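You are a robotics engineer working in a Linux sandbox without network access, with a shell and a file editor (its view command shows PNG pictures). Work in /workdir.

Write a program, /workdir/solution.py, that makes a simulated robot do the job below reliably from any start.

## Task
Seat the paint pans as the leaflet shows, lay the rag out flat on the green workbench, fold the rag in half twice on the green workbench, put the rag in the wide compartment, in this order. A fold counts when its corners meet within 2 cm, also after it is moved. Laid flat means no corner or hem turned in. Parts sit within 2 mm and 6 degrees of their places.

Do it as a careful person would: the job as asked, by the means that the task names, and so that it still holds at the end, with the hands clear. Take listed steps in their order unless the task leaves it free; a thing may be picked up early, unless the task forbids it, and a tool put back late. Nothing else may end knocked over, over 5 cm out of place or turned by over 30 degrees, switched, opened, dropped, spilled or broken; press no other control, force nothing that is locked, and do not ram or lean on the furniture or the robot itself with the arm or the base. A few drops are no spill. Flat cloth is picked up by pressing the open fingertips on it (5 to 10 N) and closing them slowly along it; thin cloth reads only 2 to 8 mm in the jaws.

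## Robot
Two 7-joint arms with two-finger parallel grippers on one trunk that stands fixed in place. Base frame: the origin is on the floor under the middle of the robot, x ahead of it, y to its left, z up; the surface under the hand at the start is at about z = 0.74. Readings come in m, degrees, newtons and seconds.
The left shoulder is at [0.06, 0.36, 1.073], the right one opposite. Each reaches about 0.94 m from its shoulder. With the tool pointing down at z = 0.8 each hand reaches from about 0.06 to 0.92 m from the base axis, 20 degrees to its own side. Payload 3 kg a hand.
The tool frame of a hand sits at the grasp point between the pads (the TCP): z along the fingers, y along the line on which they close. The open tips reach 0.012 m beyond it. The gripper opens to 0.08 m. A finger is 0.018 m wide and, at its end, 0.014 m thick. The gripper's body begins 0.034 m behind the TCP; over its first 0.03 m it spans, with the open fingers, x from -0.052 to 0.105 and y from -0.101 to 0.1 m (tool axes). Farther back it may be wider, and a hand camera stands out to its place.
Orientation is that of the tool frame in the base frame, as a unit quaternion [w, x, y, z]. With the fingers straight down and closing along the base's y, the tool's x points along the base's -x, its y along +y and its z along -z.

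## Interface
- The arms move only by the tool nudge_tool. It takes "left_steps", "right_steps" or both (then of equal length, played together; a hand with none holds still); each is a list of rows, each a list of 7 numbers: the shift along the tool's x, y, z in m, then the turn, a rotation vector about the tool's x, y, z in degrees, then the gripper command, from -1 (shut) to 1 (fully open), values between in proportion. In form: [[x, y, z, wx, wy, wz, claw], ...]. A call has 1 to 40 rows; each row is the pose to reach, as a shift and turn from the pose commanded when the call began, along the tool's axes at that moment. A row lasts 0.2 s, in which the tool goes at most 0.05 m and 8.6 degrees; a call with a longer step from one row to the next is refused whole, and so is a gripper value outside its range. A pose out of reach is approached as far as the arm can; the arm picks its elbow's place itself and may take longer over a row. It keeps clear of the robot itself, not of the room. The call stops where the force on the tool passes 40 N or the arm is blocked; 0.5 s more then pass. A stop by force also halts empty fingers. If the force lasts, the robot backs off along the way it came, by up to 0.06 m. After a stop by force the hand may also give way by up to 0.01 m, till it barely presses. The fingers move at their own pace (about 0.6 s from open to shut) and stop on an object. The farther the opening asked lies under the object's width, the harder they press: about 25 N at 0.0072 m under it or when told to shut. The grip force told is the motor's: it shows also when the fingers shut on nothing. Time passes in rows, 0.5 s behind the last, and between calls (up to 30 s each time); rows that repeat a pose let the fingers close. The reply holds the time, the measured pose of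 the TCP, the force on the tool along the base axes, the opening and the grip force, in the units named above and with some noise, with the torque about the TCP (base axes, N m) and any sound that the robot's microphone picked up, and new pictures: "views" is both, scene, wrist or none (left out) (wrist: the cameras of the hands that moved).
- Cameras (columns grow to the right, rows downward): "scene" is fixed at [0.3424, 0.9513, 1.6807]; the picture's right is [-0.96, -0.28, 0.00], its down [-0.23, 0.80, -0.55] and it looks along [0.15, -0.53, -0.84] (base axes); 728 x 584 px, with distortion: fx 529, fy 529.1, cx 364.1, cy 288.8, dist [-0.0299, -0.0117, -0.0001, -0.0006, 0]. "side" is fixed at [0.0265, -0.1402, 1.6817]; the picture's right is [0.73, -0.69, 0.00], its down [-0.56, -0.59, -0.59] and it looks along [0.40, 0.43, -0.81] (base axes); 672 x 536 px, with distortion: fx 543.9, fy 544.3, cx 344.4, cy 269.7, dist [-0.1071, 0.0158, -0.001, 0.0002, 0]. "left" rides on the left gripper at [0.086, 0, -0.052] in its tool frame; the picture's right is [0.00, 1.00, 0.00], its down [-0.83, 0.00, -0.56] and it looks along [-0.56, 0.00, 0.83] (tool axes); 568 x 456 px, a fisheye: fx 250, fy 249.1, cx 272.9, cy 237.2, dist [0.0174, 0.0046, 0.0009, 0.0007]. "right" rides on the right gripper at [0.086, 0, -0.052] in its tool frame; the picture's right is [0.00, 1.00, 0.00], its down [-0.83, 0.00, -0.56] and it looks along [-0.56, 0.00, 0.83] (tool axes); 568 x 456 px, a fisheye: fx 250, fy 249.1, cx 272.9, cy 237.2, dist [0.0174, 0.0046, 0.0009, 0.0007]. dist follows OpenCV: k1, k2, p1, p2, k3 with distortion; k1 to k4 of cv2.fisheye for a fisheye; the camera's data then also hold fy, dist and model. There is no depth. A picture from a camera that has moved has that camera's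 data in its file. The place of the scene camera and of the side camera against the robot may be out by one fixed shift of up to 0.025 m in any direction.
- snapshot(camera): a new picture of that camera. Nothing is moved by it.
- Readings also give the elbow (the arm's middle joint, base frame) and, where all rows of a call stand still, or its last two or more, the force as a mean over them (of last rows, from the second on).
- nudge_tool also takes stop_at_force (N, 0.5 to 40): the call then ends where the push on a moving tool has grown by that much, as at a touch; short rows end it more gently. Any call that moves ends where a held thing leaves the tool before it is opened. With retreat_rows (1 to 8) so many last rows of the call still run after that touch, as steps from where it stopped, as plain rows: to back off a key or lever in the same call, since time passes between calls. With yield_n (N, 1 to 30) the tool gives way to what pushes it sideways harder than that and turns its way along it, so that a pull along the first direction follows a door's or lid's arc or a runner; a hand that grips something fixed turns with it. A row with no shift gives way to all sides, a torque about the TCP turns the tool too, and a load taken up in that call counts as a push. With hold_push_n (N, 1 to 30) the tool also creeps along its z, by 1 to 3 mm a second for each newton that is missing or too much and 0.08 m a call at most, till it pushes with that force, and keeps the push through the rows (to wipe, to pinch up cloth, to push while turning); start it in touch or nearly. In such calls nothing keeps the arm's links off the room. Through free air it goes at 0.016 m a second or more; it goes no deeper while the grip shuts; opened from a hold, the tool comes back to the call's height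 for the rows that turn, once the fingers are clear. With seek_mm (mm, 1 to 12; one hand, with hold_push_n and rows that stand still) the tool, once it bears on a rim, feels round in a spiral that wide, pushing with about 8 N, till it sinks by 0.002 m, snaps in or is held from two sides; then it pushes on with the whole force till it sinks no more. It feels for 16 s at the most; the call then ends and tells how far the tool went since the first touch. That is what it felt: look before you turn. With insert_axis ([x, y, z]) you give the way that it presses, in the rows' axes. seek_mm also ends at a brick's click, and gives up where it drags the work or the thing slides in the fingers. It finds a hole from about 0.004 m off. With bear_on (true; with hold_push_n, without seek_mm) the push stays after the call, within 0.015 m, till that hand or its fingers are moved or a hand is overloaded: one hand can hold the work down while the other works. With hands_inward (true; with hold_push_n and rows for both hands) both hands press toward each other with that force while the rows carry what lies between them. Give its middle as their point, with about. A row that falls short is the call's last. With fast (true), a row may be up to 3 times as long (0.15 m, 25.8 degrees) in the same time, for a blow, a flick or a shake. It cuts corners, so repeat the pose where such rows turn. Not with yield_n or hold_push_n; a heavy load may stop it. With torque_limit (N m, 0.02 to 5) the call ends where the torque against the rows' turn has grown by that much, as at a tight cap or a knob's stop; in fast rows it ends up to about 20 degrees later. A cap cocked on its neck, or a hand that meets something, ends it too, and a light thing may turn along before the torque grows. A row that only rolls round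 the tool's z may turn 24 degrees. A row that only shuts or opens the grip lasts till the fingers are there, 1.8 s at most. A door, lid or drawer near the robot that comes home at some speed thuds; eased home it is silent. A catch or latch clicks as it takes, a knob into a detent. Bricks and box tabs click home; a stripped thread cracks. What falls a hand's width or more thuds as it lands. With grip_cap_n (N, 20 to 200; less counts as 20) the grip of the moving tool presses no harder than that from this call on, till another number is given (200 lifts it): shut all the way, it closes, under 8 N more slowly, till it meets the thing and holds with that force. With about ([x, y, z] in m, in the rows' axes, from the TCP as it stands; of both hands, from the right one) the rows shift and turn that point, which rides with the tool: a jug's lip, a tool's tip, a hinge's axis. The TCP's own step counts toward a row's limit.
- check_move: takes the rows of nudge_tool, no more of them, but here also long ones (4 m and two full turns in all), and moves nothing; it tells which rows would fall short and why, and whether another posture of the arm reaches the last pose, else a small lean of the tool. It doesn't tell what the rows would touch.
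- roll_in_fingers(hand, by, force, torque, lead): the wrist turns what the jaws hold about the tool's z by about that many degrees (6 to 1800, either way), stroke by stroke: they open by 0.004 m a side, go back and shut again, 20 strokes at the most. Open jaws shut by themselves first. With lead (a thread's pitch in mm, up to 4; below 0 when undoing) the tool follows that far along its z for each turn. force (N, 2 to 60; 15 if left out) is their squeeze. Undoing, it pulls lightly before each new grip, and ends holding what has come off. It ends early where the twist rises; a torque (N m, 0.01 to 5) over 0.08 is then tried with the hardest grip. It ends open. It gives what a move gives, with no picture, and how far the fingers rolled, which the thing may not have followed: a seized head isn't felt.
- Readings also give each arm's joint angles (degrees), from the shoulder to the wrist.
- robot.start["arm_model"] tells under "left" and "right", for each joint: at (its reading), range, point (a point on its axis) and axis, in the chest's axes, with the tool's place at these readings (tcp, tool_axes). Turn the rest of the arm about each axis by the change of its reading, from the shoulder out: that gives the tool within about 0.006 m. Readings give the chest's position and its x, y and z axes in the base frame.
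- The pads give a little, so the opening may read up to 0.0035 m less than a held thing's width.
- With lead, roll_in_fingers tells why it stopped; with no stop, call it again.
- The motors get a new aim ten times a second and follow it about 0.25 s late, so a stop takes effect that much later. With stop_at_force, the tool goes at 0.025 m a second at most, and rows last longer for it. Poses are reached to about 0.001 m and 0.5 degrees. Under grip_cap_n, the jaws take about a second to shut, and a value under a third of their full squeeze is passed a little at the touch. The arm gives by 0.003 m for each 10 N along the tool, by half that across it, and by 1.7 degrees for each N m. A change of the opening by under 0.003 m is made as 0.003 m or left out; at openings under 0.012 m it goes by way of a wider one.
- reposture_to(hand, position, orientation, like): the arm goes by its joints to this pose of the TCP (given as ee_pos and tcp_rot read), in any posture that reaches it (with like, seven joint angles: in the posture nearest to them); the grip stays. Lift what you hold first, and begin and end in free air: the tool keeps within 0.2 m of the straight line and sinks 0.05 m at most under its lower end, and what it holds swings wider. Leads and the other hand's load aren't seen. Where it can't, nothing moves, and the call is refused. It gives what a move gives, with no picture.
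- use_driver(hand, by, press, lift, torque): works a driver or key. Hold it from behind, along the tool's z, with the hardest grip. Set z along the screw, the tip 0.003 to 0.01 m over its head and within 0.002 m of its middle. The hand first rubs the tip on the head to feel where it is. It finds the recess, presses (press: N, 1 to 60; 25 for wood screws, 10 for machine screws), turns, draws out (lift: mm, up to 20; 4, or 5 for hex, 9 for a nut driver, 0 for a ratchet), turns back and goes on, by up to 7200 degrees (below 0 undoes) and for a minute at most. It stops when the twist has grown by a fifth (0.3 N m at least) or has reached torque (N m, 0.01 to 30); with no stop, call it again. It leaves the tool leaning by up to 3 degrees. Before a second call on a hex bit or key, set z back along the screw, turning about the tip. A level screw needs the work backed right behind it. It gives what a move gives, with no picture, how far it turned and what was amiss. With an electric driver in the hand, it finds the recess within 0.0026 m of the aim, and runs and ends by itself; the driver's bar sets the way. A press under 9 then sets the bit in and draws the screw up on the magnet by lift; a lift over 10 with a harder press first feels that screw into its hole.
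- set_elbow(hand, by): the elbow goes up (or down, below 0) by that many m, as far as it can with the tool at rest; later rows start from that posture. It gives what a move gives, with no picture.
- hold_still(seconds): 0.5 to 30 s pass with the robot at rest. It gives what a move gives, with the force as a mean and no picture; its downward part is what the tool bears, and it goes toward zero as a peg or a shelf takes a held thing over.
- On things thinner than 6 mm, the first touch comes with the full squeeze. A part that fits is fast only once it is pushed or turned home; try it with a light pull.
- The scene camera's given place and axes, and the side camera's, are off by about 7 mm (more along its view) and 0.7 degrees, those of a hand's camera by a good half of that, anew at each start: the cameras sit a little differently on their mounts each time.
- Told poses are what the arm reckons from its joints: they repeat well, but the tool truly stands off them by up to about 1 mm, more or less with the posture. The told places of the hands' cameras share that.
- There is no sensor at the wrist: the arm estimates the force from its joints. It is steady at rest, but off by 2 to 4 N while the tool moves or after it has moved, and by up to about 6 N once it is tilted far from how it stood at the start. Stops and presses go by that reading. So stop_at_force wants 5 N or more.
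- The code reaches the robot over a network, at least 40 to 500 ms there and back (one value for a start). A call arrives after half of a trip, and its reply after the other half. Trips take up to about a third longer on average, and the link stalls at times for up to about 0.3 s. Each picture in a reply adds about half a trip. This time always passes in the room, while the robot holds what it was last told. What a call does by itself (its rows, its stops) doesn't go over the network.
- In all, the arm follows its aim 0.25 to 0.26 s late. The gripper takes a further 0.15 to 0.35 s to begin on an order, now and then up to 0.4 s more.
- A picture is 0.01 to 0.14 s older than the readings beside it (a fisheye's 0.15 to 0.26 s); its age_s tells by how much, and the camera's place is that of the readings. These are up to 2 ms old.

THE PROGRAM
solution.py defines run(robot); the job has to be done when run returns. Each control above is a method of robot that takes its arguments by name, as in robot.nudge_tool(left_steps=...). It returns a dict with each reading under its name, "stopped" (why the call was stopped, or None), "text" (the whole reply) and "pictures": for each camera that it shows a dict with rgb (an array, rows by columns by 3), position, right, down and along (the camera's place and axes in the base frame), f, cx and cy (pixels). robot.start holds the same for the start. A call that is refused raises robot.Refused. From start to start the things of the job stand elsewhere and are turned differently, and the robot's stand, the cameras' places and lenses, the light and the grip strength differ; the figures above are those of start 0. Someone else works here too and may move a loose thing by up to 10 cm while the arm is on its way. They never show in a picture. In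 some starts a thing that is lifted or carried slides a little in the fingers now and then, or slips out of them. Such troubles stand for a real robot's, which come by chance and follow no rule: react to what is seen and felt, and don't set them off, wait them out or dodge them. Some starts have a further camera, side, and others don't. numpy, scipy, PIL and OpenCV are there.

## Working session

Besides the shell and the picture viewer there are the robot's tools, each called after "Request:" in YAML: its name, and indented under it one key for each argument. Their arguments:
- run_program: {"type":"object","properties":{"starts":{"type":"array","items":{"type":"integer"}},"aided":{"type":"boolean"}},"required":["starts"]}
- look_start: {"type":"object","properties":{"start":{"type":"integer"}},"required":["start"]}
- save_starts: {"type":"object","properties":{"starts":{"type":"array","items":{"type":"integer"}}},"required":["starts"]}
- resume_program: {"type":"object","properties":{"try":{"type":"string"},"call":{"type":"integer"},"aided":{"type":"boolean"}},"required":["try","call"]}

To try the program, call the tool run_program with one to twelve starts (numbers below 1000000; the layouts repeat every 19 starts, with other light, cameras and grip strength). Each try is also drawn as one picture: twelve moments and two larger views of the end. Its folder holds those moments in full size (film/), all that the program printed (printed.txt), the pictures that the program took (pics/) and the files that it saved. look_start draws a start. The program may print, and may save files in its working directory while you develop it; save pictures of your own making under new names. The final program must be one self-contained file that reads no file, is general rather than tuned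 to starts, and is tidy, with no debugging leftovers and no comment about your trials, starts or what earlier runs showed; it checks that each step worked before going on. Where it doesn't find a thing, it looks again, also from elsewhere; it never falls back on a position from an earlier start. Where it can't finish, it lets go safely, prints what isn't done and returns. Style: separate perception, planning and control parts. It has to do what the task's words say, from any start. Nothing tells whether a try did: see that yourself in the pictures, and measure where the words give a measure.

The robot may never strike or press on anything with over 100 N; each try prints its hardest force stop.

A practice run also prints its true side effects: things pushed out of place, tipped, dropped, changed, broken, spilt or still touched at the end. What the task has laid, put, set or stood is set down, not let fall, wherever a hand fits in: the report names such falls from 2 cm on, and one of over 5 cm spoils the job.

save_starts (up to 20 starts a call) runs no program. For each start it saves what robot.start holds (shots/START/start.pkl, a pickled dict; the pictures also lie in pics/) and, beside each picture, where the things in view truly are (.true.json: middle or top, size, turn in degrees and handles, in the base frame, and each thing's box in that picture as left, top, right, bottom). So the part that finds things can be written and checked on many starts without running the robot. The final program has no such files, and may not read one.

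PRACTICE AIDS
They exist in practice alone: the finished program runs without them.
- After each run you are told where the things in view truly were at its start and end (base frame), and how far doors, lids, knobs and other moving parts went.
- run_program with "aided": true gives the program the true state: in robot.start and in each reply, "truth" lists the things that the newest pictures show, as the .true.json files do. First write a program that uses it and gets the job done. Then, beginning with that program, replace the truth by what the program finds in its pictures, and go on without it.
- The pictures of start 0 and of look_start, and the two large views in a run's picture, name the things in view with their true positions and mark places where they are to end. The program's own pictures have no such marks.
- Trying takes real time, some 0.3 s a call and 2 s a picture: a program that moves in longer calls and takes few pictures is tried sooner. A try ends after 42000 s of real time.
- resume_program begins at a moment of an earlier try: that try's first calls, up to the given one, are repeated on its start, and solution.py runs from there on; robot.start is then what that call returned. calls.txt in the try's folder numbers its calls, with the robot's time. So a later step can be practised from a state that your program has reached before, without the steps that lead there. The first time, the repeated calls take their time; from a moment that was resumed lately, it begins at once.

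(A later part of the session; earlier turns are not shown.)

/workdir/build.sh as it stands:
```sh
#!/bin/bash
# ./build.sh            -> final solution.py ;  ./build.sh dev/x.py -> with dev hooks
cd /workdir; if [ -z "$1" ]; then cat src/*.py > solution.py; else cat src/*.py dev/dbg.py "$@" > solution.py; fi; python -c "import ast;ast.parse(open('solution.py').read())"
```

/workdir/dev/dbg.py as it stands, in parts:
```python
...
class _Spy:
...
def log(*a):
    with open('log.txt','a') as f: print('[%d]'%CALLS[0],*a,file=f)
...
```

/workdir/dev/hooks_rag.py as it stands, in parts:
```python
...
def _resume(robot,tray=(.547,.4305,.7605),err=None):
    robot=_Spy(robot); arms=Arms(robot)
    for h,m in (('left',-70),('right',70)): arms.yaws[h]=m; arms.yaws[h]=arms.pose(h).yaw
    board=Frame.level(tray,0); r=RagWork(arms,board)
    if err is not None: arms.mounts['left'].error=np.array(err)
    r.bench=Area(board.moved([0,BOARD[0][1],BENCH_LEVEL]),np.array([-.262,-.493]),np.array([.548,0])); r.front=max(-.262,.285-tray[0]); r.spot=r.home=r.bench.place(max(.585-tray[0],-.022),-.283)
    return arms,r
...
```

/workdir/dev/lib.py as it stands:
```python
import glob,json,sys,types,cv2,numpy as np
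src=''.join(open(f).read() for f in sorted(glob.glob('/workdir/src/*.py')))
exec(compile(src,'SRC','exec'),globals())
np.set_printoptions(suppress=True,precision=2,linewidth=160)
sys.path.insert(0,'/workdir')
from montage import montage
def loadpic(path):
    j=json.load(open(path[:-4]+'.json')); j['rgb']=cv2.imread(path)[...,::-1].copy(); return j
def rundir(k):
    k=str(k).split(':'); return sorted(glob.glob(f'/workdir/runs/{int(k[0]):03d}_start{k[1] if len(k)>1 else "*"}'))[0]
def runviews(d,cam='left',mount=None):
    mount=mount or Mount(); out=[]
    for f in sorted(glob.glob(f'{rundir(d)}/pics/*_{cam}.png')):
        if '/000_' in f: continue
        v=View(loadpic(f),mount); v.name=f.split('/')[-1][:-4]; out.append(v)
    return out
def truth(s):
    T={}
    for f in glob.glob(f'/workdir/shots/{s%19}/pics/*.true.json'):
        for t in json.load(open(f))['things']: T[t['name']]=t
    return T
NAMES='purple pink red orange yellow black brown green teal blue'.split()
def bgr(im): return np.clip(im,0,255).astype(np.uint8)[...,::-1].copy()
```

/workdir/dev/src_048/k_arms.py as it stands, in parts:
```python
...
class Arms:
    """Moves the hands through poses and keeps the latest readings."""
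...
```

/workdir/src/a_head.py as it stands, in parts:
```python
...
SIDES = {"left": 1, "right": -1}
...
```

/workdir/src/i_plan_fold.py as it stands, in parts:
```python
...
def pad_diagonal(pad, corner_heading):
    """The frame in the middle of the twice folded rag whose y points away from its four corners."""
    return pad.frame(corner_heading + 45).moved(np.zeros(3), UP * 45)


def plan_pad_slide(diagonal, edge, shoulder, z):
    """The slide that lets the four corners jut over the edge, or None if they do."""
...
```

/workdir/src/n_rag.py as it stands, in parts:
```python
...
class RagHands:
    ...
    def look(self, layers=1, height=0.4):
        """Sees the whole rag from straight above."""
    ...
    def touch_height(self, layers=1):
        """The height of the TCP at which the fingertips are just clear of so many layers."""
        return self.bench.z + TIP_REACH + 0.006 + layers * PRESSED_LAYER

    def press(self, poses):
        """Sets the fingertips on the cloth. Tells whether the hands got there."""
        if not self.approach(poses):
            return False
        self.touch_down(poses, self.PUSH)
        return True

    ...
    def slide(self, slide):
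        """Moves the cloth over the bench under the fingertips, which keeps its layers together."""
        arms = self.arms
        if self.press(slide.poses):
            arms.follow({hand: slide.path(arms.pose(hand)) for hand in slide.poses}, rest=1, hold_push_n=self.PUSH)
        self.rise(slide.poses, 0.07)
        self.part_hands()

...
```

```bash
cd /workdir && cat runs/070_start79/log.txt | cut -c1-200 | tail -n +121; cat dev/hooks_rag.py dev/full.py; ls runs/070_start79 | head -30
```

```text
[533] look 23 L1 size 0.87 [308 279 317 264]  open 0.87 0.755 ears  t 1386
[533]   plan hem 1.00 out [-1.   0.2]
[538]   pinch False l [506 182 759] y-101 w4.1 r [486 -79 759] y82 w0.0  c2@35 c1@34
[543] look 24 L1 size 0.88 [307 279 316 266]  open 0.88 0.753 ears  t 1415
[543]   plan hem 0.87 out [-0.2 -1. ]
[548]   pinch False l [ 697 -101  759] y-192 w4.8 r [464 -66 759] y-10 w0.0  c0@29 c1@35
[554] look 25 L1 size 0.85 [292 267 312 274]  open 0.85 0.759 ears  t 1451
[554]   plan hem 0.87 out [-1.   0.2]
[559]   pinch False l [508 178 759] y-103 w2.5 r [484 -67 759] y79 w0.0  c2@36 c1@37
[564] look 26 L1 size 0.87 [298 279 319 265]  open 0.86 0.757 ears  t 1482
[564]   plan hem 0.82 out [0.1 1. ]
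[566]    SHORT right hand out of reach, approached as far as the arm can: row 17 (row 17: the arm would meet the other arm; short by 0.021 m and 0.0 degrees)
[566] APPROACH FAILED [('left', '[720 148 759] y-187', '[720 148 829] y-187'), ('right', '[497 179 759] y-9', '[493 180 850] y-8')]
[566]   pinch False l [720 148 759] y-187 w43.0 r [497 179 759] y-9 w43.0  c3@24 c2@34
[571] UNWIND left [-7.8, -33.9, -0.3, 159.1, -0.3, 55.0, -38.1]
[573] look 27 L1 size 0.87 [298 278 319 265]  open 0.86 0.757 ears  t 1512
[573]   plan hem 1.02 out [-1.   0.2]
[578]   pinch False l [504 184 759] y-102 w5.1 r [463 -67 759] y78 w0.0  c2@33 c1@36
[583] look 28 L1 size 0.88 [298 279 318 268]  open 0.87 0.754 ears  t 1540
[583]   plan hem 1.03 out [-1.   0.2]
[588]   pinch True l [498 187 759] y-102 w2.5 r [442 -61 759] y77 w1.4  c2@35 c1@35
[600] look 29 L1 size 0.45 [304 246 319 250]  open 0.45 0.774 ears  t 1594
[600]   plan hem 0.33 out [1.  0.2]
[605]   pinch True l [669 192 759] y-72 w2.5 r [725  11 759] y93 w6.0  c3@37 c0@38
[608]    stopped: in row 5 (right hand): the held thing left the tool; the commanded pose is now the
[608]   LAY BY ONE ['left']
[609]   LOST [2.5, 0.0]
[617] == DONE gap 167 x [513 436 596 720] y [   9  157  107 -104] z [1 1 8 1] top 40
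def _sp(p): return f"{np.round(p.position*1e3).astype(int)} y{p.yaw:.0f}"
def _mm(a): return np.round(np.asarray(a)*1e3).astype(int)
_LOOKS=[]
def _rt():
    t=TRUTH.get('rag'); return (None,None,None) if not t else (np.array(t['own_corners']),t['lies_open'],t['top_z'])
def _cs():
    c=_rt()[0]
    if c is None: return ''
    d=sorted(length(c[i]-c[j]) for i in range(4) for j in range(i)); w=d[1] if d[-1]>.15 else d[-1]
    return 'gap %.0f x %s y %s z %s top %.0f'%(w*1e3,_mm(c[:,0]),_mm(c[:,1]),_mm(c[:,2]-.74),(_rt()[2]-.74)*1e3)
_ci=Cloth.__init__
def _cinit(s,view,area,layers=1,tone=warmth):
    _ci(s,view,area,layers,tone); s.view=view; s.layers=layers
    if tone is paleness: _lk(None,s,tag='== stowed')
Cloth.__init__=_cinit
def _save(c,tag):
    v=c.view; _LOOKS.append(dict(rgb=v.rgb.astype(np.uint8),told=(v.told.origin,v.told.axes),focal=v.focal,middle=v.middle,lens=v.lens,err=v.mount.error,
      bench=(c.area.frame.origin,c.area.frame.axes,c.area.low,c.area.high),truth=_rt(),call=CALLS[0],tag=tag,pinch=[],layers=c.layers))
    _pickle.dump(_LOOKS,open('looks.pkl','wb'))
def _lk(s,c,*a,tag='look'):
    _save(c,tag); t=_rt()
    if c.outline is None: return log(tag,len(_LOOKS)-1,'NONE',_cs())
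    q=c.quad()
    log(tag,len(_LOOKS)-1,'L%d size %.2f'%(c.layers,c.size/.315**2),_mm(np.linalg.norm(q-np.roll(q,1,0),axis=1)),'cut' if c.cut_off else '',
        _cs() if c.layers>1 else 'open %s %s ears %s'%(t[1],t[2],('FLAT' if is_flat(c) else 'WHOLE' if is_whole(c) else 'OPEN')+' %s z %s'%(_mm(c.gaps(q)),None if t[0] is None else _mm(t[0][:,2]-.74)) if is_open(c) else ''),'t %.0f'%s.arms.reading['clock'] if s else '')
traced(RagWork,'look',_lk)
def _pb(s,poses,*a):
    c=_rt()[0]; s._d=''
    if _LOOKS: _LOOKS[-1]['pinch']=[p.position for p in poses.values()]; _pickle.dump(_LOOKS,open('looks.pkl','wb'))
    if c is not None:
        for p in poses.values():
            d=np.linalg.norm(c[:,:2]-p.position[:2],axis=1); s._d+=' c%d@%.0f'%(d.argmin(),d.min()*1e3)
traced(RagWork,'pinch',lambda s,r,poses,*a: log('  pinch',r,*[f"{h[0]} {_sp(p)} w{s.arms.width(h)*1e3:.1f}" for h,p in poses.items()],s._d),_pb)
traced(RagWork,'tamp',None,lambda s,*a: log('  tamp'))
traced(RagWork,'fetch',None,lambda s,*a: log('== FETCH'))
traced(RagWork,'lay_by_one',None,lambda s,p: log('  LAY BY ONE',s.holding()))
traced(RagWork,'slide',None,lambda s,d: log('  slide',_mm(d.pivot[:2]),_mm(d.goal[:2]),'%.0f'%d.turn))
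traced(RagWork,'take',lambda s,r,g,n: log('  take',r,g.hand,_mm(g.frame.origin[:2]),'yaw %.1f lean %.0f'%(g.frame.yaw,g.lean),'w %.1f'%(s.arms.width(g.hand)*1e3)))
traced(RagWork,'carry',lambda s,r,p: r or any(s.arms.openings[h] for h in p) or log('  LOST',[round(s.arms.width(h)*1e3,1) for h in p]))
traced(RagWork,'approach',lambda s,r,g: r or log('APPROACH FAILED',[(h,_sp(p),_sp(s.arms.pose(h))) for h,p in g.items()]))
traced(RagWork,'travel',lambda s,r,g,*a: r or log('TRAVEL FAILED',[(h,_sp(p),_sp(s.arms.pose(h))) for h,p in g.items()]))
traced(RagWork,'locate_bench',lambda s,r: log('bench',_mm(s.bench.place(*s.bench.low))))
traced(RagWork,'fold_once',None,lambda s,c,d: log('== flat',np.round(d,1)))
traced(EdgeGrasp,'arc',None,lambda s,f,L,d: log('  arc far %.0f span %.0f'%((s.frame.origin[1]+f)*1e3,L*1e3),_cs()))
traced(Arms,'unwind',lambda s,r,h,p: log('UNWIND',h,s.reading[h+'_joint angles']))
_si=Setback.__init__
Setback.__init__=lambda s,m: (log('== SETBACK',m),_si(s,m))[1]
def _setup(robot):
    robot=_Spy(robot); arms=Arms(robot); w=PanWork(arms,'left')
    arms.go('right',Pose(np.array([.45,-.2,1.02]),0.)); w.locate_tray()
    return arms,w,RagWork(arms,w.board)
def _resume(robot,tray=(.547,.4305,.7605),err=None):
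    robot=_Spy(robot); arms=Arms(robot)
    for h,m in (('left',-70),('right',70)): arms.yaws[h]=m; arms.yaws[h]=arms.pose(h).yaw
    board=Frame.level(tray,0); r=RagWork(arms,board)
    if err is not None: arms.mounts['left'].error=np.array(err)
    r.bench=Area(board.moved([0,BOARD[0][1],BENCH_LEVEL]),np.array([-.262,-.493]),np.array([.548,0])); r.front=max(-.262,.285-tray[0]); r.spot=r.home=r.bench.place(max(.585-tray[0],-.022),-.283)
    return arms,r
_po=plan_opening
def plan_opening(*a):
    p=_po(*a)
    if p: log('  plan','hem' if p.is_hem else 'stretch' if len(p.poses)==2 else 'lone' if p.score<.5 else 'inner','%.2f'%p.score,'out',np.round(p.outward,1))
    return p
_cc=curled_corners
def curled_corners(cloth,other):
    T=_rt()[0]; b=cloth.box()
    class C: pass
    c=C(); c.view=other; c.area=cloth.area; c.layers=0; _save(c,'other')
    log('  curls est',_mm([cloth.tip_height(k,other) for k in b]),'true',None if T is None else _mm([T[np.linalg.norm(T[:,:2]-k,axis=1).argmin(),2]-.74 for k in b]))
    return _cc(cloth,other)
traced(RagWork,'uncurl',None,lambda s,*a: log('  uncurl'))
traced(RagWork,'turn_out',None,lambda s,*a: log('  turn out'))
traced(RagWork,'draw',None,lambda s,*a: log('  draw',s.arms.reading['left_joint angles']))
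_tg=RagWork.tip_gap
def _tg2(s,pad,h):
    corner=pad.corner_frame(h); gs=[]; tag='close' if pad.area is not s.bench else 'padc'
    for pose in plan_tip_views(corner):
        class C: pass
        c=C(); c.view=s.view_from(pose); c.area=s.bench; c.layers=0; _save(c,tag)
        _LOOKS[-1].update(corner=(corner.origin,corner.axes),diag=True); _pickle.dump(_LOOKS,open('looks.pkl','wb'))
        gs.append(Tips(c.view,corner).gap)
    log('== tips',tag,_mm(gs),_cs())
    if tag=='close' and _FORCE: _FORCE.pop(); return 1.
    return float(np.mean(gs))
RagWork.tip_gap=_tg2
RagWork.MOST_STEPS=30
_N=[0]; _lf=RagWork.lay_flat; _FORCE=[]
def _lf2(s):
    _N[0]+=1
    if _N[0]>4: raise Unfinished('dev cap')
    return _lf(s)
RagWork.lay_flat=_lf2
traced(PanWork,'seat_all',lambda s,r: log('== PANS t %.0f'%s.arms.reading['clock']))
_run=run
def run(robot):
    _run(_Spy(robot)); log('== DONE',_cs())
calls.txt
film
film.png
log.txt
looks.pkl
pics
printed.txt
solution.py
```

```bash
cd /workdir && for d in runs/070_start*; do echo $d $(grep -c "pinch True" $d/log.txt) $(grep -c "pinch False" $d/log.txt); done; for d in runs/058_start* runs/059_start*; do echo $d $(grep -c "pinch True" $d/log.txt) $(grep -c "pinch False" $d/log.txt); done
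```

```text
runs/070_start76 21 6
runs/070_start77 16 1
runs/070_start79 12 18
runs/070_start80 0 0
runs/070_start81 14 0
runs/070_start84 17 4
runs/070_start85 15 0
runs/070_start86 0 0
runs/070_start88 15 0
runs/070_start90 9 0
runs/070_start93 5 7
runs/070_start94 9 1
runs/058_start38 3 1
runs/058_start41 5 1
runs/058_start43 4 0
runs/058_start45 5 0
runs/058_start46 5 0
runs/058_start47 6 0
runs/058_start50 5 0
runs/058_start51 3 0
runs/058_start52 8 0
runs/058_start54 4 0
runs/058_start55 10 2
runs/058_start56 5 0
runs/059_start57 6 0
runs/059_start58 4 0
runs/059_start59 7 1
runs/059_start61 7 2
runs/059_start63 5 0
runs/059_start64 20 2
runs/059_start66 5 1
runs/059_start67 9 0
runs/059_start68 5 0
runs/059_start69 5 0
runs/059_start71 27 0
runs/059_start74 12 0
```

```bash
cd /workdir && grep -n -A60 "== PANS" runs/070_start93/log.txt | cut -c1-170 | tail -5; grep -n "slide\|SETBACK\|look.*L4\|take\|tips" runs/070_start93/log.txt | cut -c1-190 | tail -50; cat looks.py
```

```text
96-[417]   pinch False l [480 194 759] y-92 w0.0 r [488 -71 759] y93 w4.2  c0@38 c3@35
97-[422] look 18 L1 size 0.98 [307 315 303 305]  open 0.98 0.756 ears OPEN [ 4  2  5 12] z [1 1 1 1] t 820
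98-[422]   turn out
99-[422]   slide [593  67] [583  43] 43
100-[433]   draw [-4.1, 35.7, 18.4, 124.2, -27.8, 23.9, -53.2]
50:[248]   slide [558  65] [613  97] 88
53:[257]   slide [612  94] [583  42] 49
65:[305] == SETBACK the rag is not folded
71:[320]   slide [556  57] [583  33] 47
77:[345] == SETBACK the rag is not folded
83:[362]   slide [577  96] [583  40] 1
87:[380]   slide [587 110] [613  97] -49
90:[389]   slide [603 105] [613  97] 86
99:[422]   slide [593  67] [583  43] 43
103:[438]   slide [591  94] [613  97] -41
106:[447]   slide [612  99] [613  97] -92
109:[456]   slide [614  99] [583  39] -46
113:[472]   slide [580  97] [613  97] 42
116:[481]   slide [612  97] [583  45] 46
122:[504] == SETBACK the rag is not folded
125:[510]   slide [583  97] [583  36] 4
133:[542]   slide [616 220] [523 142] -0
135:[557]   take True right [ 524 -145] yaw -0.0 lean 35 w 2.8
137:[564] look 31 L4 size 0.25 [155 158 160 162]  gap 9 x [457 460 462 457] y [137 136 144 143] z [3 1 5 4] top 17 t 1146
139:[570] look 32 L4 size 0.26 [155 158 160 162]  gap 9 x [457 460 462 457] y [137 136 144 143] z [3 1 5 4] top 17 t 1161
140:[574] == tips padc [9 7] gap 9 x [457 460 462 457] y [137 136 144 143] z [3 1 5 4] top 17
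141:[577]   slide [534  64] [458 -72] 134
142:[587] look 35 L4 size 0.25 [157 150 160 153] cut gap 7 x [389 389 392 386] y [-154 -151 -156 -156] z [3 1 5 4] top 16 t 1198
143:[587]   slide [440 -57] [458 -72] 28
144:[596] look 36 L4 size 0.25 [158 147 160 154] cut gap 7 x [391 391 393 388] y [-154 -151 -156 -156] z [3 1 5 4] top 16 t 1214
145:[596]   slide [441 -57] [458 -72] 27
146:[605] look 37 L4 size 0.25 [158 148 160 154] cut gap 7 x [391 391 393 388] y [-154 -151 -156 -156] z [3 1 5 4] top 16 t 1230
147:[605]   slide [440 -57] [458 -72] 27
148:[614] look 38 L4 size 0.25 [157 149 159 154] cut gap 7 x [391 391 394 388] y [-154 -151 -156 -156] z [3 1 5 4] top 16 t 1247
149:[614]   slide [440 -57] [458 -72] 27
150:[621] look 39 L4 size 0.24 [158 124 151 152] cut gap 8 x [427 426 431 425] y [-175 -172 -176 -178] z [ 1 -1  3  2] top 16 t 1260
151:[621] == SETBACK the folded rag could not be taken up
# looks.py cols scale RUN:START[/a-b] ...
exec(open('/workdir/dev/lib.py').read()); exec(open('/workdir/dev/ragdraw.py').read())
ims=[]
for r in sys.argv[3:]:
    r,_,sel=r.partition('/'); Ls=list(enumerate(looks(r)))
    if sel:
        idx=[]
        for part in sel.split(','):
            a,_,b=part.partition('-'); idx+=list(range(int(a),int(b or a)+1))
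        Ls=[x for x in Ls if x[0] in idx]
    for i,L in Ls:
        c=Cloth(L['view'],L['area']); ims.append(draw(L['view'],c,L['truth'][0],f"{r}/{i} {L['truth'][1]}",half=.23,extra=[(p,(255,0,0)) for p in L['pinch']]))
montage(ims,'v/a.png',int(sys.argv[1]),float(sys.argv[2]))
```

```bash
cd /workdir && python looks.py 3 1.0 070:93/32,35-39 2>&1 | tail -3; sed -n 575,625p runs/070_start93/calls.txt | cut -c1-260
```

```text
575 1171.2 s nudge_tool
576 1171.3 s snapshot
577 1174.8 s nudge_tool
578 1179.3 s nudge_tool
579 1181.5 s nudge_tool
580 1182.7 s nudge_tool
581 1185.2 s nudge_tool
582 1191.3 s nudge_tool
583 1192.5 s nudge_tool
584 1195.5 s nudge_tool
585 1195.6 s snapshot
586 1197.6 s nudge_tool
587 1197.7 s snapshot
588 1201.7 s nudge_tool
589 1203.0 s nudge_tool
590 1205.4 s nudge_tool
591 1207.4 s nudge_tool
592 1208.6 s nudge_tool
593 1211.5 s nudge_tool
594 1211.6 s snapshot
595 1213.6 s nudge_tool
596 1213.7 s snapshot
597 1217.6 s nudge_tool
598 1218.8 s nudge_tool
599 1221.2 s nudge_tool
600 1223.2 s nudge_tool
601 1225.1 s nudge_tool
602 1228.1 s nudge_tool
603 1228.2 s snapshot
604 1230.1 s nudge_tool
605 1230.2 s snapshot
606 1235.0 s nudge_tool
607 1236.2 s nudge_tool
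608 1238.6 s nudge_tool
609 1240.5 s nudge_tool
610 1241.7 s nudge_tool
611 1244.7 s nudge_tool
612 1244.8 s snapshot
613 1246.8 s nudge_tool
614 1246.8 s snapshot
615 1250.8 s nudge_tool
616 1252.0 s nudge_tool
617 1254.3 s nudge_tool
618 1256.3 s nudge_tool
619 1257.5 s nudge_tool
620 1260.5 s nudge_tool
621 1260.6 s snapshot
622 1262.4 s nudge_tool
623 1263.6 s nudge_tool
624 1264.6 s nudge_tool
625 1265.8 s nudge_tool
```

View /workdir/v/a.png

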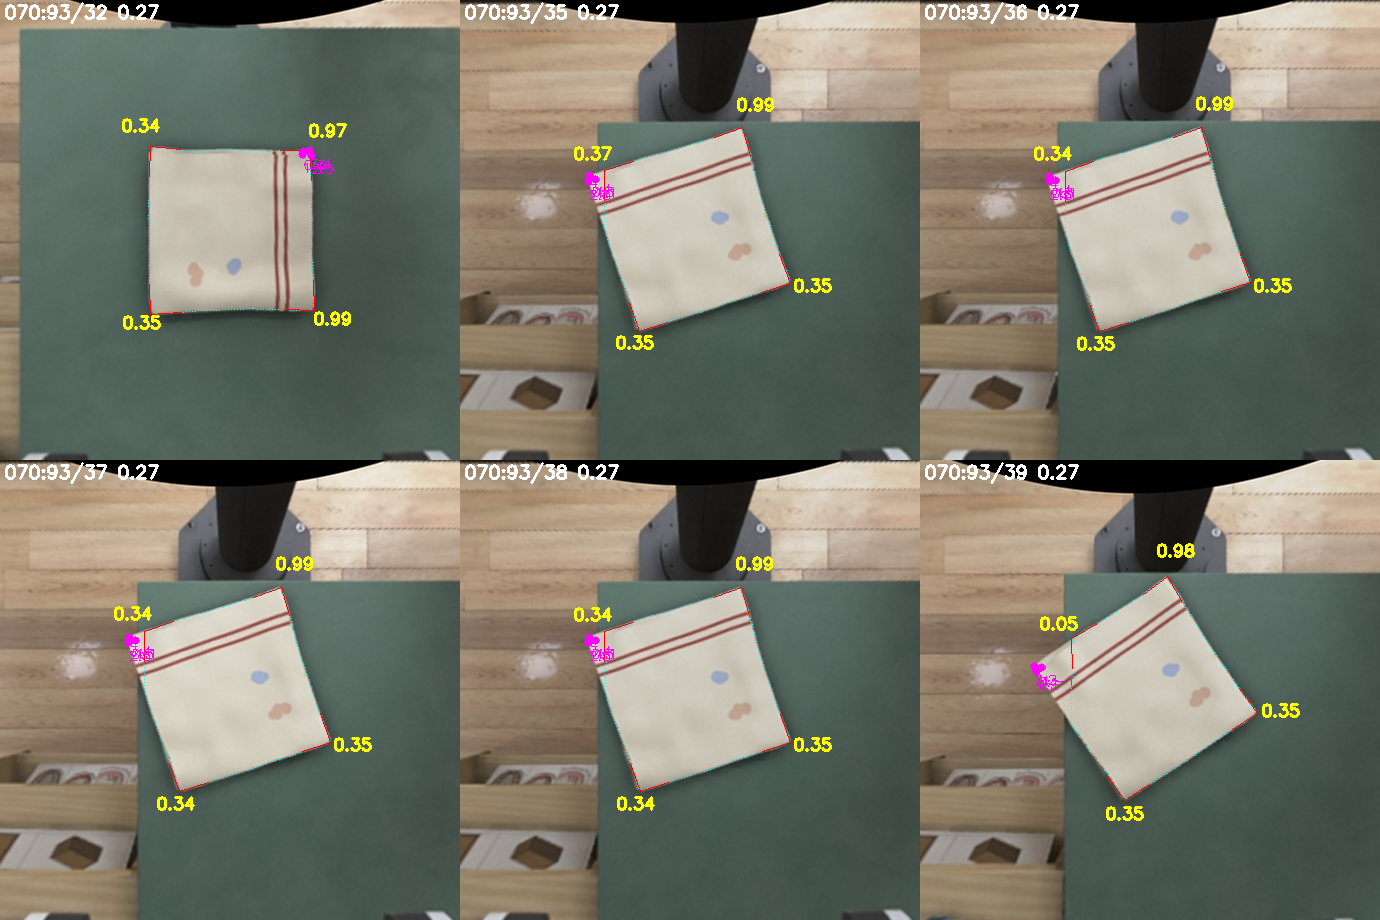

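```bash
cd /workdir && cat dev/dbg.py | head -70; grep -n "tray" runs/070_start93/log.txt | head -2
```

```text
# ---------------- dev only ----------------
import time as _time, pickle as _pickle
np.set_printoptions(suppress=True,precision=2,linewidth=170)
_T0=_time.time(); NAMES='purple pink red orange yellow black brown green teal blue'.split()
TRUTH={}; CALLS=[0]
class _Spy:
    def __init__(s,r): s._r=r; s.start=r.start; s.Refused=r.Refused; s._t(r.start)
    def _t(s,rep):
        for t in rep.get('truth') or []:
            o=TRUTH.get(t['name'])
            if o and 'middle' in o and 'middle' in t and t['name'] in ('paint leaflet','sketch box','paint board','blue t-shirt') and length(np.subtract(o['middle'],t['middle']))>.0021: log('   MOVED',t['name'],o['middle'],t['middle'])
            TRUTH[t['name']]=t
    def __getattr__(s,n):
        def f(**kw):
            rep=getattr(s._r,n)(**kw); CALLS[0]+=1; s._t(rep)
            st=rep.get('stopped') or ''
            if st and 'changed by as much' not in st: log('   stopped:',st[8:90])
            if 'passed its limit' in st: log('   FORCE',n,{k:v for k,v in kw.items() if 'steps' not in k},[(h,rep[h+'_ee_pos'],rep[h+'_ft_force'],rep[h+'_joint angles']) for h in SIDES])
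            for ln in rep['text'].split('\n'):
                if 'short' in ln and not rep.get('stopped'): log('   SHORT',ln[:260])
                if 'sound' in ln or 'heard' in ln: log('   SOUND',ln[:100])
            s.rep=rep
            return rep
        return f
def log(*a):
    with open('log.txt','a') as f: print('[%d]'%CALLS[0],*a,file=f)
def traced(cls,name,after=None,before=None):
    f=getattr(cls,name)
    def g(self,*a,**k):
        if before: before(self,*a)
        r=f(self,*a,**k)
        if after: after(self,r,*a)
        return r
    setattr(cls,name,g)
1:[11] tray [596.67 480.44 760.1 ] 0.12 [-2.05 -1.56  3.45 -0.43 -0.07 -0.11]
```

```bash
cd /workdir
cat > dev/press.py <<'E'
_nudge=_Spy.__getattr__
_V=[True]
def _ga(s,n):
    f=_nudge(s,n)
    def g(**kw):
        rep=f(**kw)
        if _V[0] and n=='nudge_tool':
            for h in SIDES:
                if h+'_steps' in kw and rep[h+'_ee_pos'][2]<.85:
                    log('     ',h[0],'rows',len(kw[h+'_steps']),'push',kw.get('hold_push_n'),'z %.1f'%((rep[h+'_ee_pos'][2]-.74)*1e3),'F',rep[h+'_ft_force'],'T',rep[h+'_ft_torque'],'w %.1f'%(rep[h+'_gripper_width']*1e3),'|',[l[:150] for l in rep['text'].split('\n') if 'push' in l or 'crept' in l or 'mean' in l])
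        return rep
    return g
_Spy.__getattr__=_ga
E
cat > /tmp/run.py <<'E'
def run(robot):
    arms,r=_resume(robot,(.59667,.48044,.7601),np.array([-2.05,-1.56,3.45,-.43,-.07,-.11])*[1e-3,1e-3,1e-3,1,1,1])
    r.spot=np.array([.44,-.057,.74])
    edge=r.bench.edge(-.262+.125-.0)
    for k in range(4):
        pad=r.look(4,.3)
        d=pad_diagonal(pad,-115 if k==0 else -90)
        s=plan_pad_slide(d,edge,arms.shoulders['left'],r.touch_height(6))
        if s is None: break
        r.slide(s)
    log(arms.reading['text'])
E
grep -n "class Mount" -A22 src/c_view.py; grep -n "'tray'" dev/hooks_pan.py
```

```text
7:class Mount:
8-    """How far a camera sits off its told pose: a shift and a turn along its own axes."""
9-
10-    def __init__(self):
11-        self.error = np.zeros(6)
12-
13-
14-class View:
15-    """A picture from a hand's fisheye camera, with the means to relate it to places."""
16-
17-    def __init__(self, picture, mount):
18-        self.rgb = np.asarray(picture["rgb"], np.float32)
19-        left, _, right = np.linalg.svd(np.array([picture[key] for key in ("right", "down", "along")], float).T)
20-        self.told = Frame(np.array(picture["position"], float), left @ right)
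21-        self.focal = np.array([picture["f"], picture.get("fy", picture["f"])])
22-        self.middle = np.array([picture["cx"], picture["cy"]])
23-        self.lens = np.array([*picture.get("dist", [0.0] * 4)[3::-1], 1.0])
24-        self.mount = mount
25-
26-    @property
27-    def camera(self):
28-        return self.told.moved(self.mount.error[:3], self.mount.error[3:])
29-
29:traced(PanWork,'locate_tray',lambda s,r: log('tray',s.tray.origin*1e3,round(s.tray.yaw,2),s.arms.mounts['left'].error*[1e3,1e3,1e3,1,1,1]))
```

```bash
cd /workdir && ./build.sh dev/hooks_rag.py dev/press.py /tmp/run.py && echo ok
```

```text
ok
```

Request:
resume_program:
  try: "070_start93"
  call: 587
  aided: true

```text
start 93: the program ran to its end; ended at 1252 s after 28 calls; force stops 0; side effects: none; picture: runs/074_start93/film.png
truly, at the start (base frame, m): yellow paint pan middle [0.458, 0.68, 0.756], turned 1.0 degrees; orange paint pan middle [0.395, 0.598, 0.756], turned 3.0 degrees; red paint pan middle [0.458, 0.516, 0.756], turned 0.0 degrees; pink paint pan middle [0.365, 0.439, 0.755], turned 68.0 degrees; purple paint pan middle [0.405, 0.795, 0.756], turned 77.0 degrees; blue paint pan middle [0.458, 0.434, 0.756], turned 3.0 degrees; teal paint pan middle [0.458, 0.598, 0.756], turned -3.0 degrees; green paint pan middle [0.36, 0.519, 0.752], turned 180.0 degrees; brown paint pan middle [0.361, 0.705, 0.753], turned -27.0 degrees; black paint pan middle [0.458, 0.762, 0.756], turned -2.0 degrees; rag middle [0.51, 0.124, 0.768], its own corners [[0.561, 0.139, 0.743], [0.503, 0.202, 0.76], [0.581, 0.139, 0.794], [0.533, 0.0, 0.741]], 21% lying open; green workbench top [0.757, 0.568, 0.74], turned 90.0 degrees; wide compartment top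 [0.627, 0.691, 0.755], turned 90.0 degrees; paint board middle [0.565, 0.598, 0.75], turned -90.0 degrees; sketch box middle [0.627, 0.598, 0.761], turned -90.0 degrees
truly, at the end (base frame, m): yellow paint pan middle [0.683, 0.548, 0.762], turned -89.0 degrees; orange paint pan middle [0.684, 0.514, 0.762], turned -90.0 degrees; red paint pan middle [0.683, 0.481, 0.762], turned -90.0 degrees; pink paint pan middle [0.682, 0.446, 0.762], turned -90.0 degrees; purple paint pan middle [0.683, 0.412, 0.762], turned -90.0 degrees; blue paint pan middle [0.581, 0.548, 0.762], turned -90.0 degrees; teal paint pan middle [0.582, 0.514, 0.762], turned -90.0 degrees; green paint pan middle [0.581, 0.481, 0.762], turned 90.0 degrees; brown paint pan middle [0.58, 0.447, 0.762], turned -90.0 degrees; black paint pan middle [0.581, 0.413, 0.762], turned -90.0 degrees; rag middle [0.451, -0.069, 0.744], its own corners [[0.424, -0.172, 0.742], [0.423, -0.169, 0.74], [0.429, -0.173, 0.744], [0.422, -0.174, 0.743]], 27% lying open; green workbench top [0.757, 0.568, 0.74], turned 90.0 degrees; wide compartment top [0.627, 0.691, 0.755], turned 90.0 degrees; blue t-shirt middle [0.815, -0.279, 0.735], its own corners (two of the hem, then the upper outer ends) [[0.82, -0.198, 0.702], [0.838, -0.274, 0.701], [0.717, -0.295, 0.701], [0.888, -0.218, 0.703]], the middle of its top edge [0.762, -0.371, 0.702], 17% lying open
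```

```bash
cd /workdir; cat runs/074_start93/log.txt | cut -c1-330
```

```text
[2] look 0 L4 size 0.25 [157 148 160 153] cut gap 7 x [389 389 392 386] y [-154 -151 -156 -156] z [3 1 5 4] top 16 t 1199
[2]   slide [440 -57] [460 -72] 28
[3]       l rows 15 push None z 95.5 F [4.3, -0.1, 3.1] T [0.11, 0.43, 0.09] w 70.0 | ['left_mean force: [4.15, -0.28, 2.92]', 'right_mean force: [-0.77, 1.84, -1.15]']
[4]       l rows 3 push None z 30.7 F [1.3, -1.5, 3.9] T [0.1, 0.11, 0.28] w 70.0 | []
[5]       l rows 9 push 7 z 22.9 F [2.1, -2.1, 3.5] T [0.17, 0.17, 0.07] w 70.0 | ['left_mean force: [1.64, -2.3, 3.49]', 'right_mean force: [-0.45, 1.69, -0.88]']
[6]       l rows 7 push 7 z 16.2 F [1.1, -0.5, 2.8] T [-0.03, 0.04, 0.03] w 70.0 | []
[7]       l rows 3 push None z 86.0 F [2.1, -0.4, 2.6] T [-0.02, 0.06, 0.13] w 70.0 | []
[9] look 1 L4 size 0.25 [158 148 160 154] cut gap 7 x [390 390 393 387] y [-154 -151 -156 -156] z [3 1 5 4] top 16 t 1213
[9]   slide [440 -56] [460 -72] 28
[10]       l rows 15 push None z 95.3 F [2.6, 0.1, 2.7] T [-0.09, 0.2, 0.25] w 70.0 | ['left_mean force: [2.67, -0.3, 2.45]', 'right_mean force: [0.86, 1.56, -1.15]']
[11]       l rows 3 push None z 30.4 F [2.0, -1.6, 3.6] T [0.08, 0.2, 0.13] w 70.0 | []
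[12]       l rows 9 push 7 z 24.4 F [0.9, -0.9, 3.3] T [-0.09, -0.01, 0.19] w 70.0 | ['left_mean force: [1.64, -0.82, 3.83]', 'right_mean force: [0.85, 1.78, -1.73]']
[13]       l rows 7 push 7 z 16.5 F [2.3, -2.5, 1.6] T [0.13, 0.23, 0.43] w 70.0 | []
[14]       l rows 3 push None z 86.7 F [2.4, -1.3, 0.8] T [0.17, 0.17, 0.06] w 70.0 | []
[16] look 2 L4 size 0.25 [158 149 160 153] cut gap 7 x [390 390 393 387] y [-154 -151 -156 -155] z [3 1 5 4] top 16 t 1227
[16]   slide [440 -56] [460 -72] 27
[17]       l rows 15 push None z 95.3 F [1.0, -1.5, 2.6] T [0.02, -0.06, 0.13] w 70.0 | ['left_mean force: [1.15, -1.46, 2.27]', 'right_mean force: [0.5, 2.03, -0.88]']
[18]       l rows 3 push None z 30.7 F [1.6, -0.5, 3.9] T [0.14, 0.01, 0.19] w 70.0 | []
[19]       l rows 9 push 7 z 22.8 F [2.4, -0.6, 2.6] T [0.03, 0.19, 0.54] w 70.0 | ['left_mean force: [2.14, -0.34, 3.27]', 'right_mean force: [0.15, 2.02, -1.12]']
[20]       l rows 7 push 7 z 15.9 F [0.2, -1.3, 5.1] T [0.11, -0.03, 0.32] w 70.0 | []
[21]       l rows 3 push None z 85.5 F [2.7, -1.7, 2.0] T [0.13, 0.17, 0.01] w 70.0 | []
[23] look 3 L4 size 0.25 [158 147 160 154] cut gap 7 x [392 392 395 389] y [-155 -152 -157 -157] z [3 1 5 4] top 16 t 1241
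[23]   slide [441 -57] [460 -72] 27
[24]       l rows 15 push None z 95.0 F [0.6, -1.3, 1.9] T [0.02, -0.11, 0.22] w 70.0 | ['left_mean force: [0.8, -1.33, 1.97]', 'right_mean force: [-1.12, 2.63, -1.78]']
[25]       l rows 3 push None z 31.3 F [1.9, -0.9, 1.6] T [0.14, 0.27, 0.28] w 70.0 | []
[26]       l rows 9 push 7 z 19.8 F [2.2, -1.0, 1.0] T [-0.18, 0.1, 0.21] w 70.0 | ['left_mean force: [1.84, -1.92, 2.24]', 'right_mean force: [-0.52, 2.81, -1.18]']
[27]       l rows 7 push 7 z 15.4 F [0.9, -0.8, 8.3] T [-0.11, 0.21, 0.23] w 70.0 | []
[28]       l rows 3 push None z 82.1 F [1.7, -1.4, 0.7] T [0.06, 0.06, 0.08] w 70.0 | []
[28] clock: 1252.2
left_ee_pos: [0.4598, -0.0711, 0.8221]
left_tcp_rot: [0.0, 0.384, 0.923, -0.001]
left_ft_force: [1.7, -1.4, 0.7]
left_ft_torque: [0.06, 0.06, 0.08]
left_gripper_width: 0.07
left_grip_force: 0.1
left_joint angles: [49.4, 28.9, -2.2, 118.8, 2.1, 32.3, 0.5]
left_elbow: [0.2092, 0.1911, 1.31]
right_ee_pos: [0.4988, -0.6523, 1.0202]
right_tcp_rot: [0.0, -0.259, 0.966, 0.0]
right_ft_force: [-1.0, 2.9, -1.1]
right_ft_torque: [-0.12, -0.09, -0.07]
right_gripper_width: 0.0
right_grip_force: 18.9
right_joint angles: [23.6, -0.4, -57.2, 126.7, -0.4, 53.5, -63.4]
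right_elbow: [0.1261, -0.4069, 1.3889]
left joints allow a turn about the tool's z of: [250.0, -150.0]
chest position: [0.0001, -0.0002, 1.0729]
chest axes: [[1.0, 0.0, -0.0001], [0.0, 1.0, 0.0001], [0.0001, -0.0001, 1.0]]
```

```bash
cd /workdir
grep -n "force\|hold_push" src/*.py | cut -c1-200; grep -h "curls est" runs/070_start*/log.txt runs/063*/log.txt | cut -c1-100
```

```text
src/m_pans.py:253:        if arms.go(hand, grasp.pose, step=0.005, stop_at_force=9):
src/m_pans.py:276:                arms.go(hand, pose, step=0.005, stop_at_force=9)
src/m_pans.py:304:            self.arms.go(self.hand, pose, step=0.004, stop_at_force=7)
src/m_pans.py:335:        arms.slide(hand, at_height(pose.position, lowest), step=0.003, stop_at_force=7)
src/m_pans.py:338:        arms.grip([hand], 0.0, hold_push_n=5, seek_mm=3)
src/n_rag.py:136:        self.arms.grip(poses, None, rows=9, hold_push_n=push)
src/n_rag.py:145:                self.arms.grip([hand], None, rows=6, hold_push_n=self.PUSH)
src/n_rag.py:151:        self.arms.grip(poses, 0.0, hold_push_n=self.PUSH, grip_cap_n=self.GRIP)
src/n_rag.py:157:                self.arms.grip([hand], 0.0, hold_push_n=self.FIRM_PUSH, grip_cap_n=self.GRIP)
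src/n_rag.py:164:            arms.follow({hand: slide.path(arms.pose(hand)) for hand in slide.poses}, rest=1, hold_push_n=self.PUSH)
src/n_rag.py:193:        arms.grip(hands, None, rows=6, hold_push_n=5)
src/n_rag.py:196:                            for advance, width in strokes] for hand in hands}, step=0.008, rest=2, hold_push_n=5)
src/o_rag_work.py:59:        self.arms.grip(["left"], None, rows=4, hold_push_n=self.FIRM_PUSH)
src/o_rag_work.py:60:        self.arms.go("left", *path, rest=1, hold_push_n=self.FIRM_PUSH)
src/o_rag_work.py:118:        if self.arms.follow(paths_of([replace(hold, half=most - 0.003)]), step=0.005, stop_at_force=6):
[348]   curls est [ 0 22  2  1] true [ 1 25  1  1]
[370]   curls est [ 0 -1  1  1] true [1 1 1 1]
[385]   curls est [-1  0  2  1] true [1 1 1 1]
[534]   curls est [-1 10  2 -1] true [ 1 14  1  1]
[556]   curls est [-2 -1  2  0] true [1 1 1 1]
[780]   curls est [-1  1  3  1] true [1 1 4 1]
[424]   curls est [ 2 13  5  7] true [ 1 17  1  9]
[446]   curls est [0 2 5 6] true [1 3 1 9]
[481]   curls est [ 0  2  0 -2] true [2 1 1 1]
[587]   curls est [ 5 -2  2  3] true [1 1 2 1]
[311]   curls est [ 0  1 25  0] true [ 1  1 32  2]
[333]   curls est [1 2 0 0] true [1 1 1 1]
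[510]   curls est [5 1 6 0] true [ 9  1 20  1]
[565]   curls est [2 7 1 4] true [ 1 10  1  5]
[298]   curls est [1 0 3 2] true [1 1 4 2]
[593]   curls est [5 2 0 1] true [7 3 1 1]
[475]   curls est [ 0 10  3 12] true [ 1 14  1 16]
[513]   curls est [1 6 2 8] true [ 1  8  1 11]
[524]   curls est [8 0 6 0] true [10  1  8  1]
[546]   curls est [3 2 1 5] true [1 2 1 8]
[286]   curls est [ 2 -1  4  1] true [1 1 6 2]
[385]   curls est [1 6 0 2] true [1 6 2 1]
[300]   curls est [1 1 1 1] true [1 1 1 2]
[340]   curls est [2 1 3 2] true [2 1 1 1]
[499]   curls est [1 1 1 2] true [1 1 1 1]
[530]   curls est [0 0 1 2] true [1 1 1 1]
[327]   curls est [ 0  9  2 14] true [ 1  1  1 15]
[349]   curls est [-1  1  2 11] true [ 1  1  1 14]
[360]   curls est [0 1 2 9] true [ 1  1  1 14]
[371]   curls est [13  2  4  0] true [14  1  1  1]
[404]   curls est [1 0 1 5] true [2 1 1 1]
[418]   curls est [-1  1  3  0] true [1 1 1 1]
[6]   curls est [ 0 11  3  1] true [ 1 14  4  1]
[28]   curls est [ 0 -1  3  2] true [1 1 4 1]
```

```bash
cd /workdir && awk -F'[][]' '$2>=495' runs/070_start84/log.txt | cut -c1-190; cat dev/curl_test.py
```

```text
[499]   pinch True l [505  86 759] y-92 w2.3 r [ 502 -183  759] y90 w2.3  c1@34 c0@36
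[508] look 24 L1 size 0.99 [314 310 308 313]  open 0.98 0.76 ears FLAT [4 2 6 4] z [ 1  9  1 20] t 1066
[510]   curls est [5 1 6 0] true [ 9  1 20  1]
[510] == flat [-1. -0.]
[515]   pinch False l [550 101 759] y-89 w2.6 r [ 556 -166  759] y91 w0.0  c2@154 c3@140
[515] == SETBACK the rag is not folded
[520] look 26 L1 size 0.97 [304 312 306 310]  open 0.96 0.758 ears OPEN [4 2 1 6] z [ 1  8  1 18] t 1092
[520]   plan hem 0.98 out [-1. -0.]
[525]   pinch True l [425  91 759] y-92 w2.3 r [ 434 -172  759] y95 w2.3  c1@34 c0@38
[534] look 27 L1 size 0.94 [316 307 317 313]  open 0.95 0.76 ears OPEN [ 9 11  8  4] z [ 1  9  1 20] t 1132
[534]   plan hem 0.92 out [-0.1  1. ]
[539]   pinch True l [690  95 759] y-177 w2.6 r [424  83 759] y12 w1.8  c2@35 c1@32
[548] look 28 L1 size 0.93 [315 302 287 315]  open 0.93 0.76 ears  t 1178
[548]   plan hem 0.39 out [ 1. -0.]
[553]   pinch True l [680  86 759] y-83 w2.3 r [ 689 -168  759] y82 w2.3  c3@27 c0@36
[563] look 29 L1 size 0.99 [313 311 309 315]  open 1.0 0.75 ears FLAT [2 1 7 1] z [ 1 10  1  5] t 1220
[565]   curls est [2 7 1 4] true [ 1 10  1  5]
[565] == flat [1. 0.]
[570]   pinch True l [614  99 759] y-88 w2.9 r [ 622 -170  759] y92 w2.9  c2@155 c1@154
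[577] look 31 L2 size 0.50 [157 317 156 314]  gap 13 x [560 557 556 560] y [-194 -188  122  118] z [ 1 12  2  1] top 17 t 1259
[577]   slide [619 123] [424  43] 0
[586] look 32 L2 size 0.44 [281 155 279 158] cut gap 18 x [365 363 362 366] y [-271 -268   42   38] z [-7 11  2  1] top 16 t 1281
[592]   take True right [ 423 -244] yaw -0.4 lean 35 w 2.6
[594]   arc far 38 span 316 gap 10 x [366 363 361 365] y [-275 -268   36   33] z [15 22  2  1] top 28
[599] look 33 L4 size 0.25 [148 155 161 158]  gap 60 x [368 409 361 365] y [38  8 43 40] z [10  9  4  1] top 22 t 1315
[599]   tamp
[602] UNWIND right [0.2, -34.1, -0.6, 159.2, -0.3, 54.8, -30.0]
[607] look 34 L4 size 0.25 [149 155 160 157]  gap 62 x [364 410 361 365] y [38  5 43 40] z [5 4 2 1] top 16 t 1336
[611] == tips padc [9 7] gap 62 x [364 410 361 365] y [38  5 43 40] z [5 4 2 1] top 16
[614]   slide [437 -34] [ 360 -171] 135
[622] look 37 L4 size 0.24 [156 119 155 158] cut gap 63 x [330 326 317 317] y [-270 -214 -276 -269] z [ 7  3  2 -7] top 20 t 1372
[622]   slide [ 345 -170] [ 360 -171] 15
[629] look 38 L4 size 0.23 [156 128 136 158] cut gap 62 x [369 351 357 357] y [-273 -220 -282 -269] z [  6   3   1 -17] top 19 t 1389
[634]   take True left [ 359 -245] yaw -0.2 lean 30 w 7.5
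[641] == stowed 39 L4 size 0.25 [152 155 159 156]  gap 61 x [444 495 444 466] y [651 633 666 650] z [24 19 18 16] top 34 
[645] == tips close [22 15] gap 61 x [444 495 444 466] y [651 633 666 650] z [24 19 18 16] top 34
[645] == SETBACK the rag is in the compartment, but its corners do not meet
[649] == FETCH
[655]   pinch True l [526 567 778] y0 w7.3  c1@73
[655]   LAY BY ONE ['left']
[660]    SHORT left hand out of reach, approached as far as the arm can: row 8 (row 8: the arm is stretched; short by 0.002 m and 0.0 degrees)
[665]   seated purple False None box [ 0.35  0.08 -0.02]
[667]   seated black False None box [ 0.16 -0.44  0.24]
[667]   seated brown False [1.6  1.69 0.46] tilt 0.6 box [ 0.16 -0.44  0.24]
[667]   seated blue False None box [ 0.16 -0.44  0.24]
[667] == PANS t 1488
[667] == after fetch gap 49 x [698 650 580 556] y [-36 -41  31  12] z [ 1  8  1 14] top 28 0.33
[669] == DONE gap 49 x [698 650 580 556] y [-36 -41  31  12] z [ 1  8  1 14] top 28
exec(open('/workdir/dev/lib.py').read()); exec(open('/workdir/dev/ragdraw.py').read())
rows=[]; ims=[]
for d in sorted(glob.glob(f'/workdir/runs/059_start*')):
    s=d.split('start')[-1]; Ls=looks(f'59:{s}'); far=None
    for i,L in enumerate(Ls):
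        if L['tag']=='look' and L['layers']==1: last=L; far=None
        if L['tag']!='flatc': continue
        far=far or Cloth(last['view'],L['area']); q=far.box(); k=np.linalg.norm(q-L['corner'][0][:2],axis=1).argmin()
        T=L['truth'][0]; j=np.linalg.norm(T[:,:2]-q[k],axis=1).argmin()
        if length(L['view'].camera.origin[:2]-q[k])>.03: continue
        rows.append((round((T[j,2]-.74)*1e3),round(far.tip_height(q[k],L['view'])*1e3)))
print(sorted(rows)[::-1])
```

```bash
cd /workdir && for f in runs/05[7-9]_start*/log.txt runs/06*_start*/log.txt runs/070_start*/log.txt; do grep -B1 "take .* left" $f | grep -v "^--" | paste - - | sed -E "s/.*gap ([0-9]+) .* z (\[[^]]*\]) top ([0-9]+).*take ([A-Za-z]+) left.* w ([0-9.]+)/gap \1 z \2 top \3 \4 w \5/" | sed "s|^|$(echo $f | cut -c6-16) |"; done | sort -k3 -n | cut -c1-100
```

```text
059_start63 gap 10 z [4 2 0 6] top 22 True w 6.8
059_start59 gap 12 z [-7 -9  0 -3] top 18 True w 7.2
059_start69 gap 12 z [-6 -5 -6  3] top 18 True w 7.0
058_start54 gap 13 z [ -9 -10   3  -4] top 14 True w 6.5
059_start61 gap 14 z [ 3 -8 -3 -3] top 16 True w 5.0
058_start52 gap 15 z [-3 -5  5 -4] top 20 True w 7.7
070_start76 gap 15 z [ 6  7 -3 -4] top 13 True w 7.5
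070_start90 gap 15 z [-1  6  0  0] top 22 True w 7.0
058_start45 gap 16 z [-9 -3  0  6] top 14 True w 6.4
058_start51 gap 16 z [ 0  4 -5 -6] top 15 True w 4.9
059_start57 gap 16 z [ 8 -4 -4 -8] top 21 True w 6.0
059_start58 gap 16 z [ 5 -7 -3  5] top 20 True w 7.0
059_start66 gap 17 z [-1  1 -1  1] top 23 True w 6.6
059_start67 gap 17 z [-1  6  1  1] top 27 True w 6.3
059_start74 gap 17 z [ 3  2 -1 15] top 21 True w 7.0
070_start77 gap 17 z [  2  -2  -2 -11] top 15 True w 6.5
070_start81 gap 17 z [-3 -9  4  3] top 16 True w 6.2
058_start43 gap 18 z [ 8 -3 -6 -7] top 17 True w 6.8
058_start55 gap 18 z [ 3  2 15 -2] top 22 True w 7.0
059_start64 gap 18 z [  0   3 -10  -7] top 17 True w 6.3
057_start32 gap 19 z [11 -7 -4 12] top 17 True w 7.3
058_start46 gap 19 z [-4 -4  0  3] top 17 True w 4.4
058_start50 gap 19 z [ -1 -14   3   0] top 16 True w 7.3
070_start85 gap 19 z [ 8 -9  0  9] top 17 True w 4.3
070_start94 gap 19 z [ 0  2  5 -1] top 17 True w 5.0
070_start88 gap 20 z [ 1  1 -6  7] top 18 True w 7.0
058_start38 gap 22 z [-7 -2  2 13] top 14 True w 5.0
058_start41 gap 23 z [  8 -15 -10  -7] top 33 True w 6.3
058_start56 gap 24 z [-3 12  3 -1] top 22 True w 7.0
058_start47 gap 35 z [-3 -2  6 19] top 26 True w 7.9
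059_start68 gap 36 z [-3 23 -5 -6] top 23 True w 6.8
059_start71 gap 53 z [ 4 14 -4  3] top 20 True w 7.8
070_start84 gap 62 z [  6   3   1 -17] top 19 True w 7.5
```

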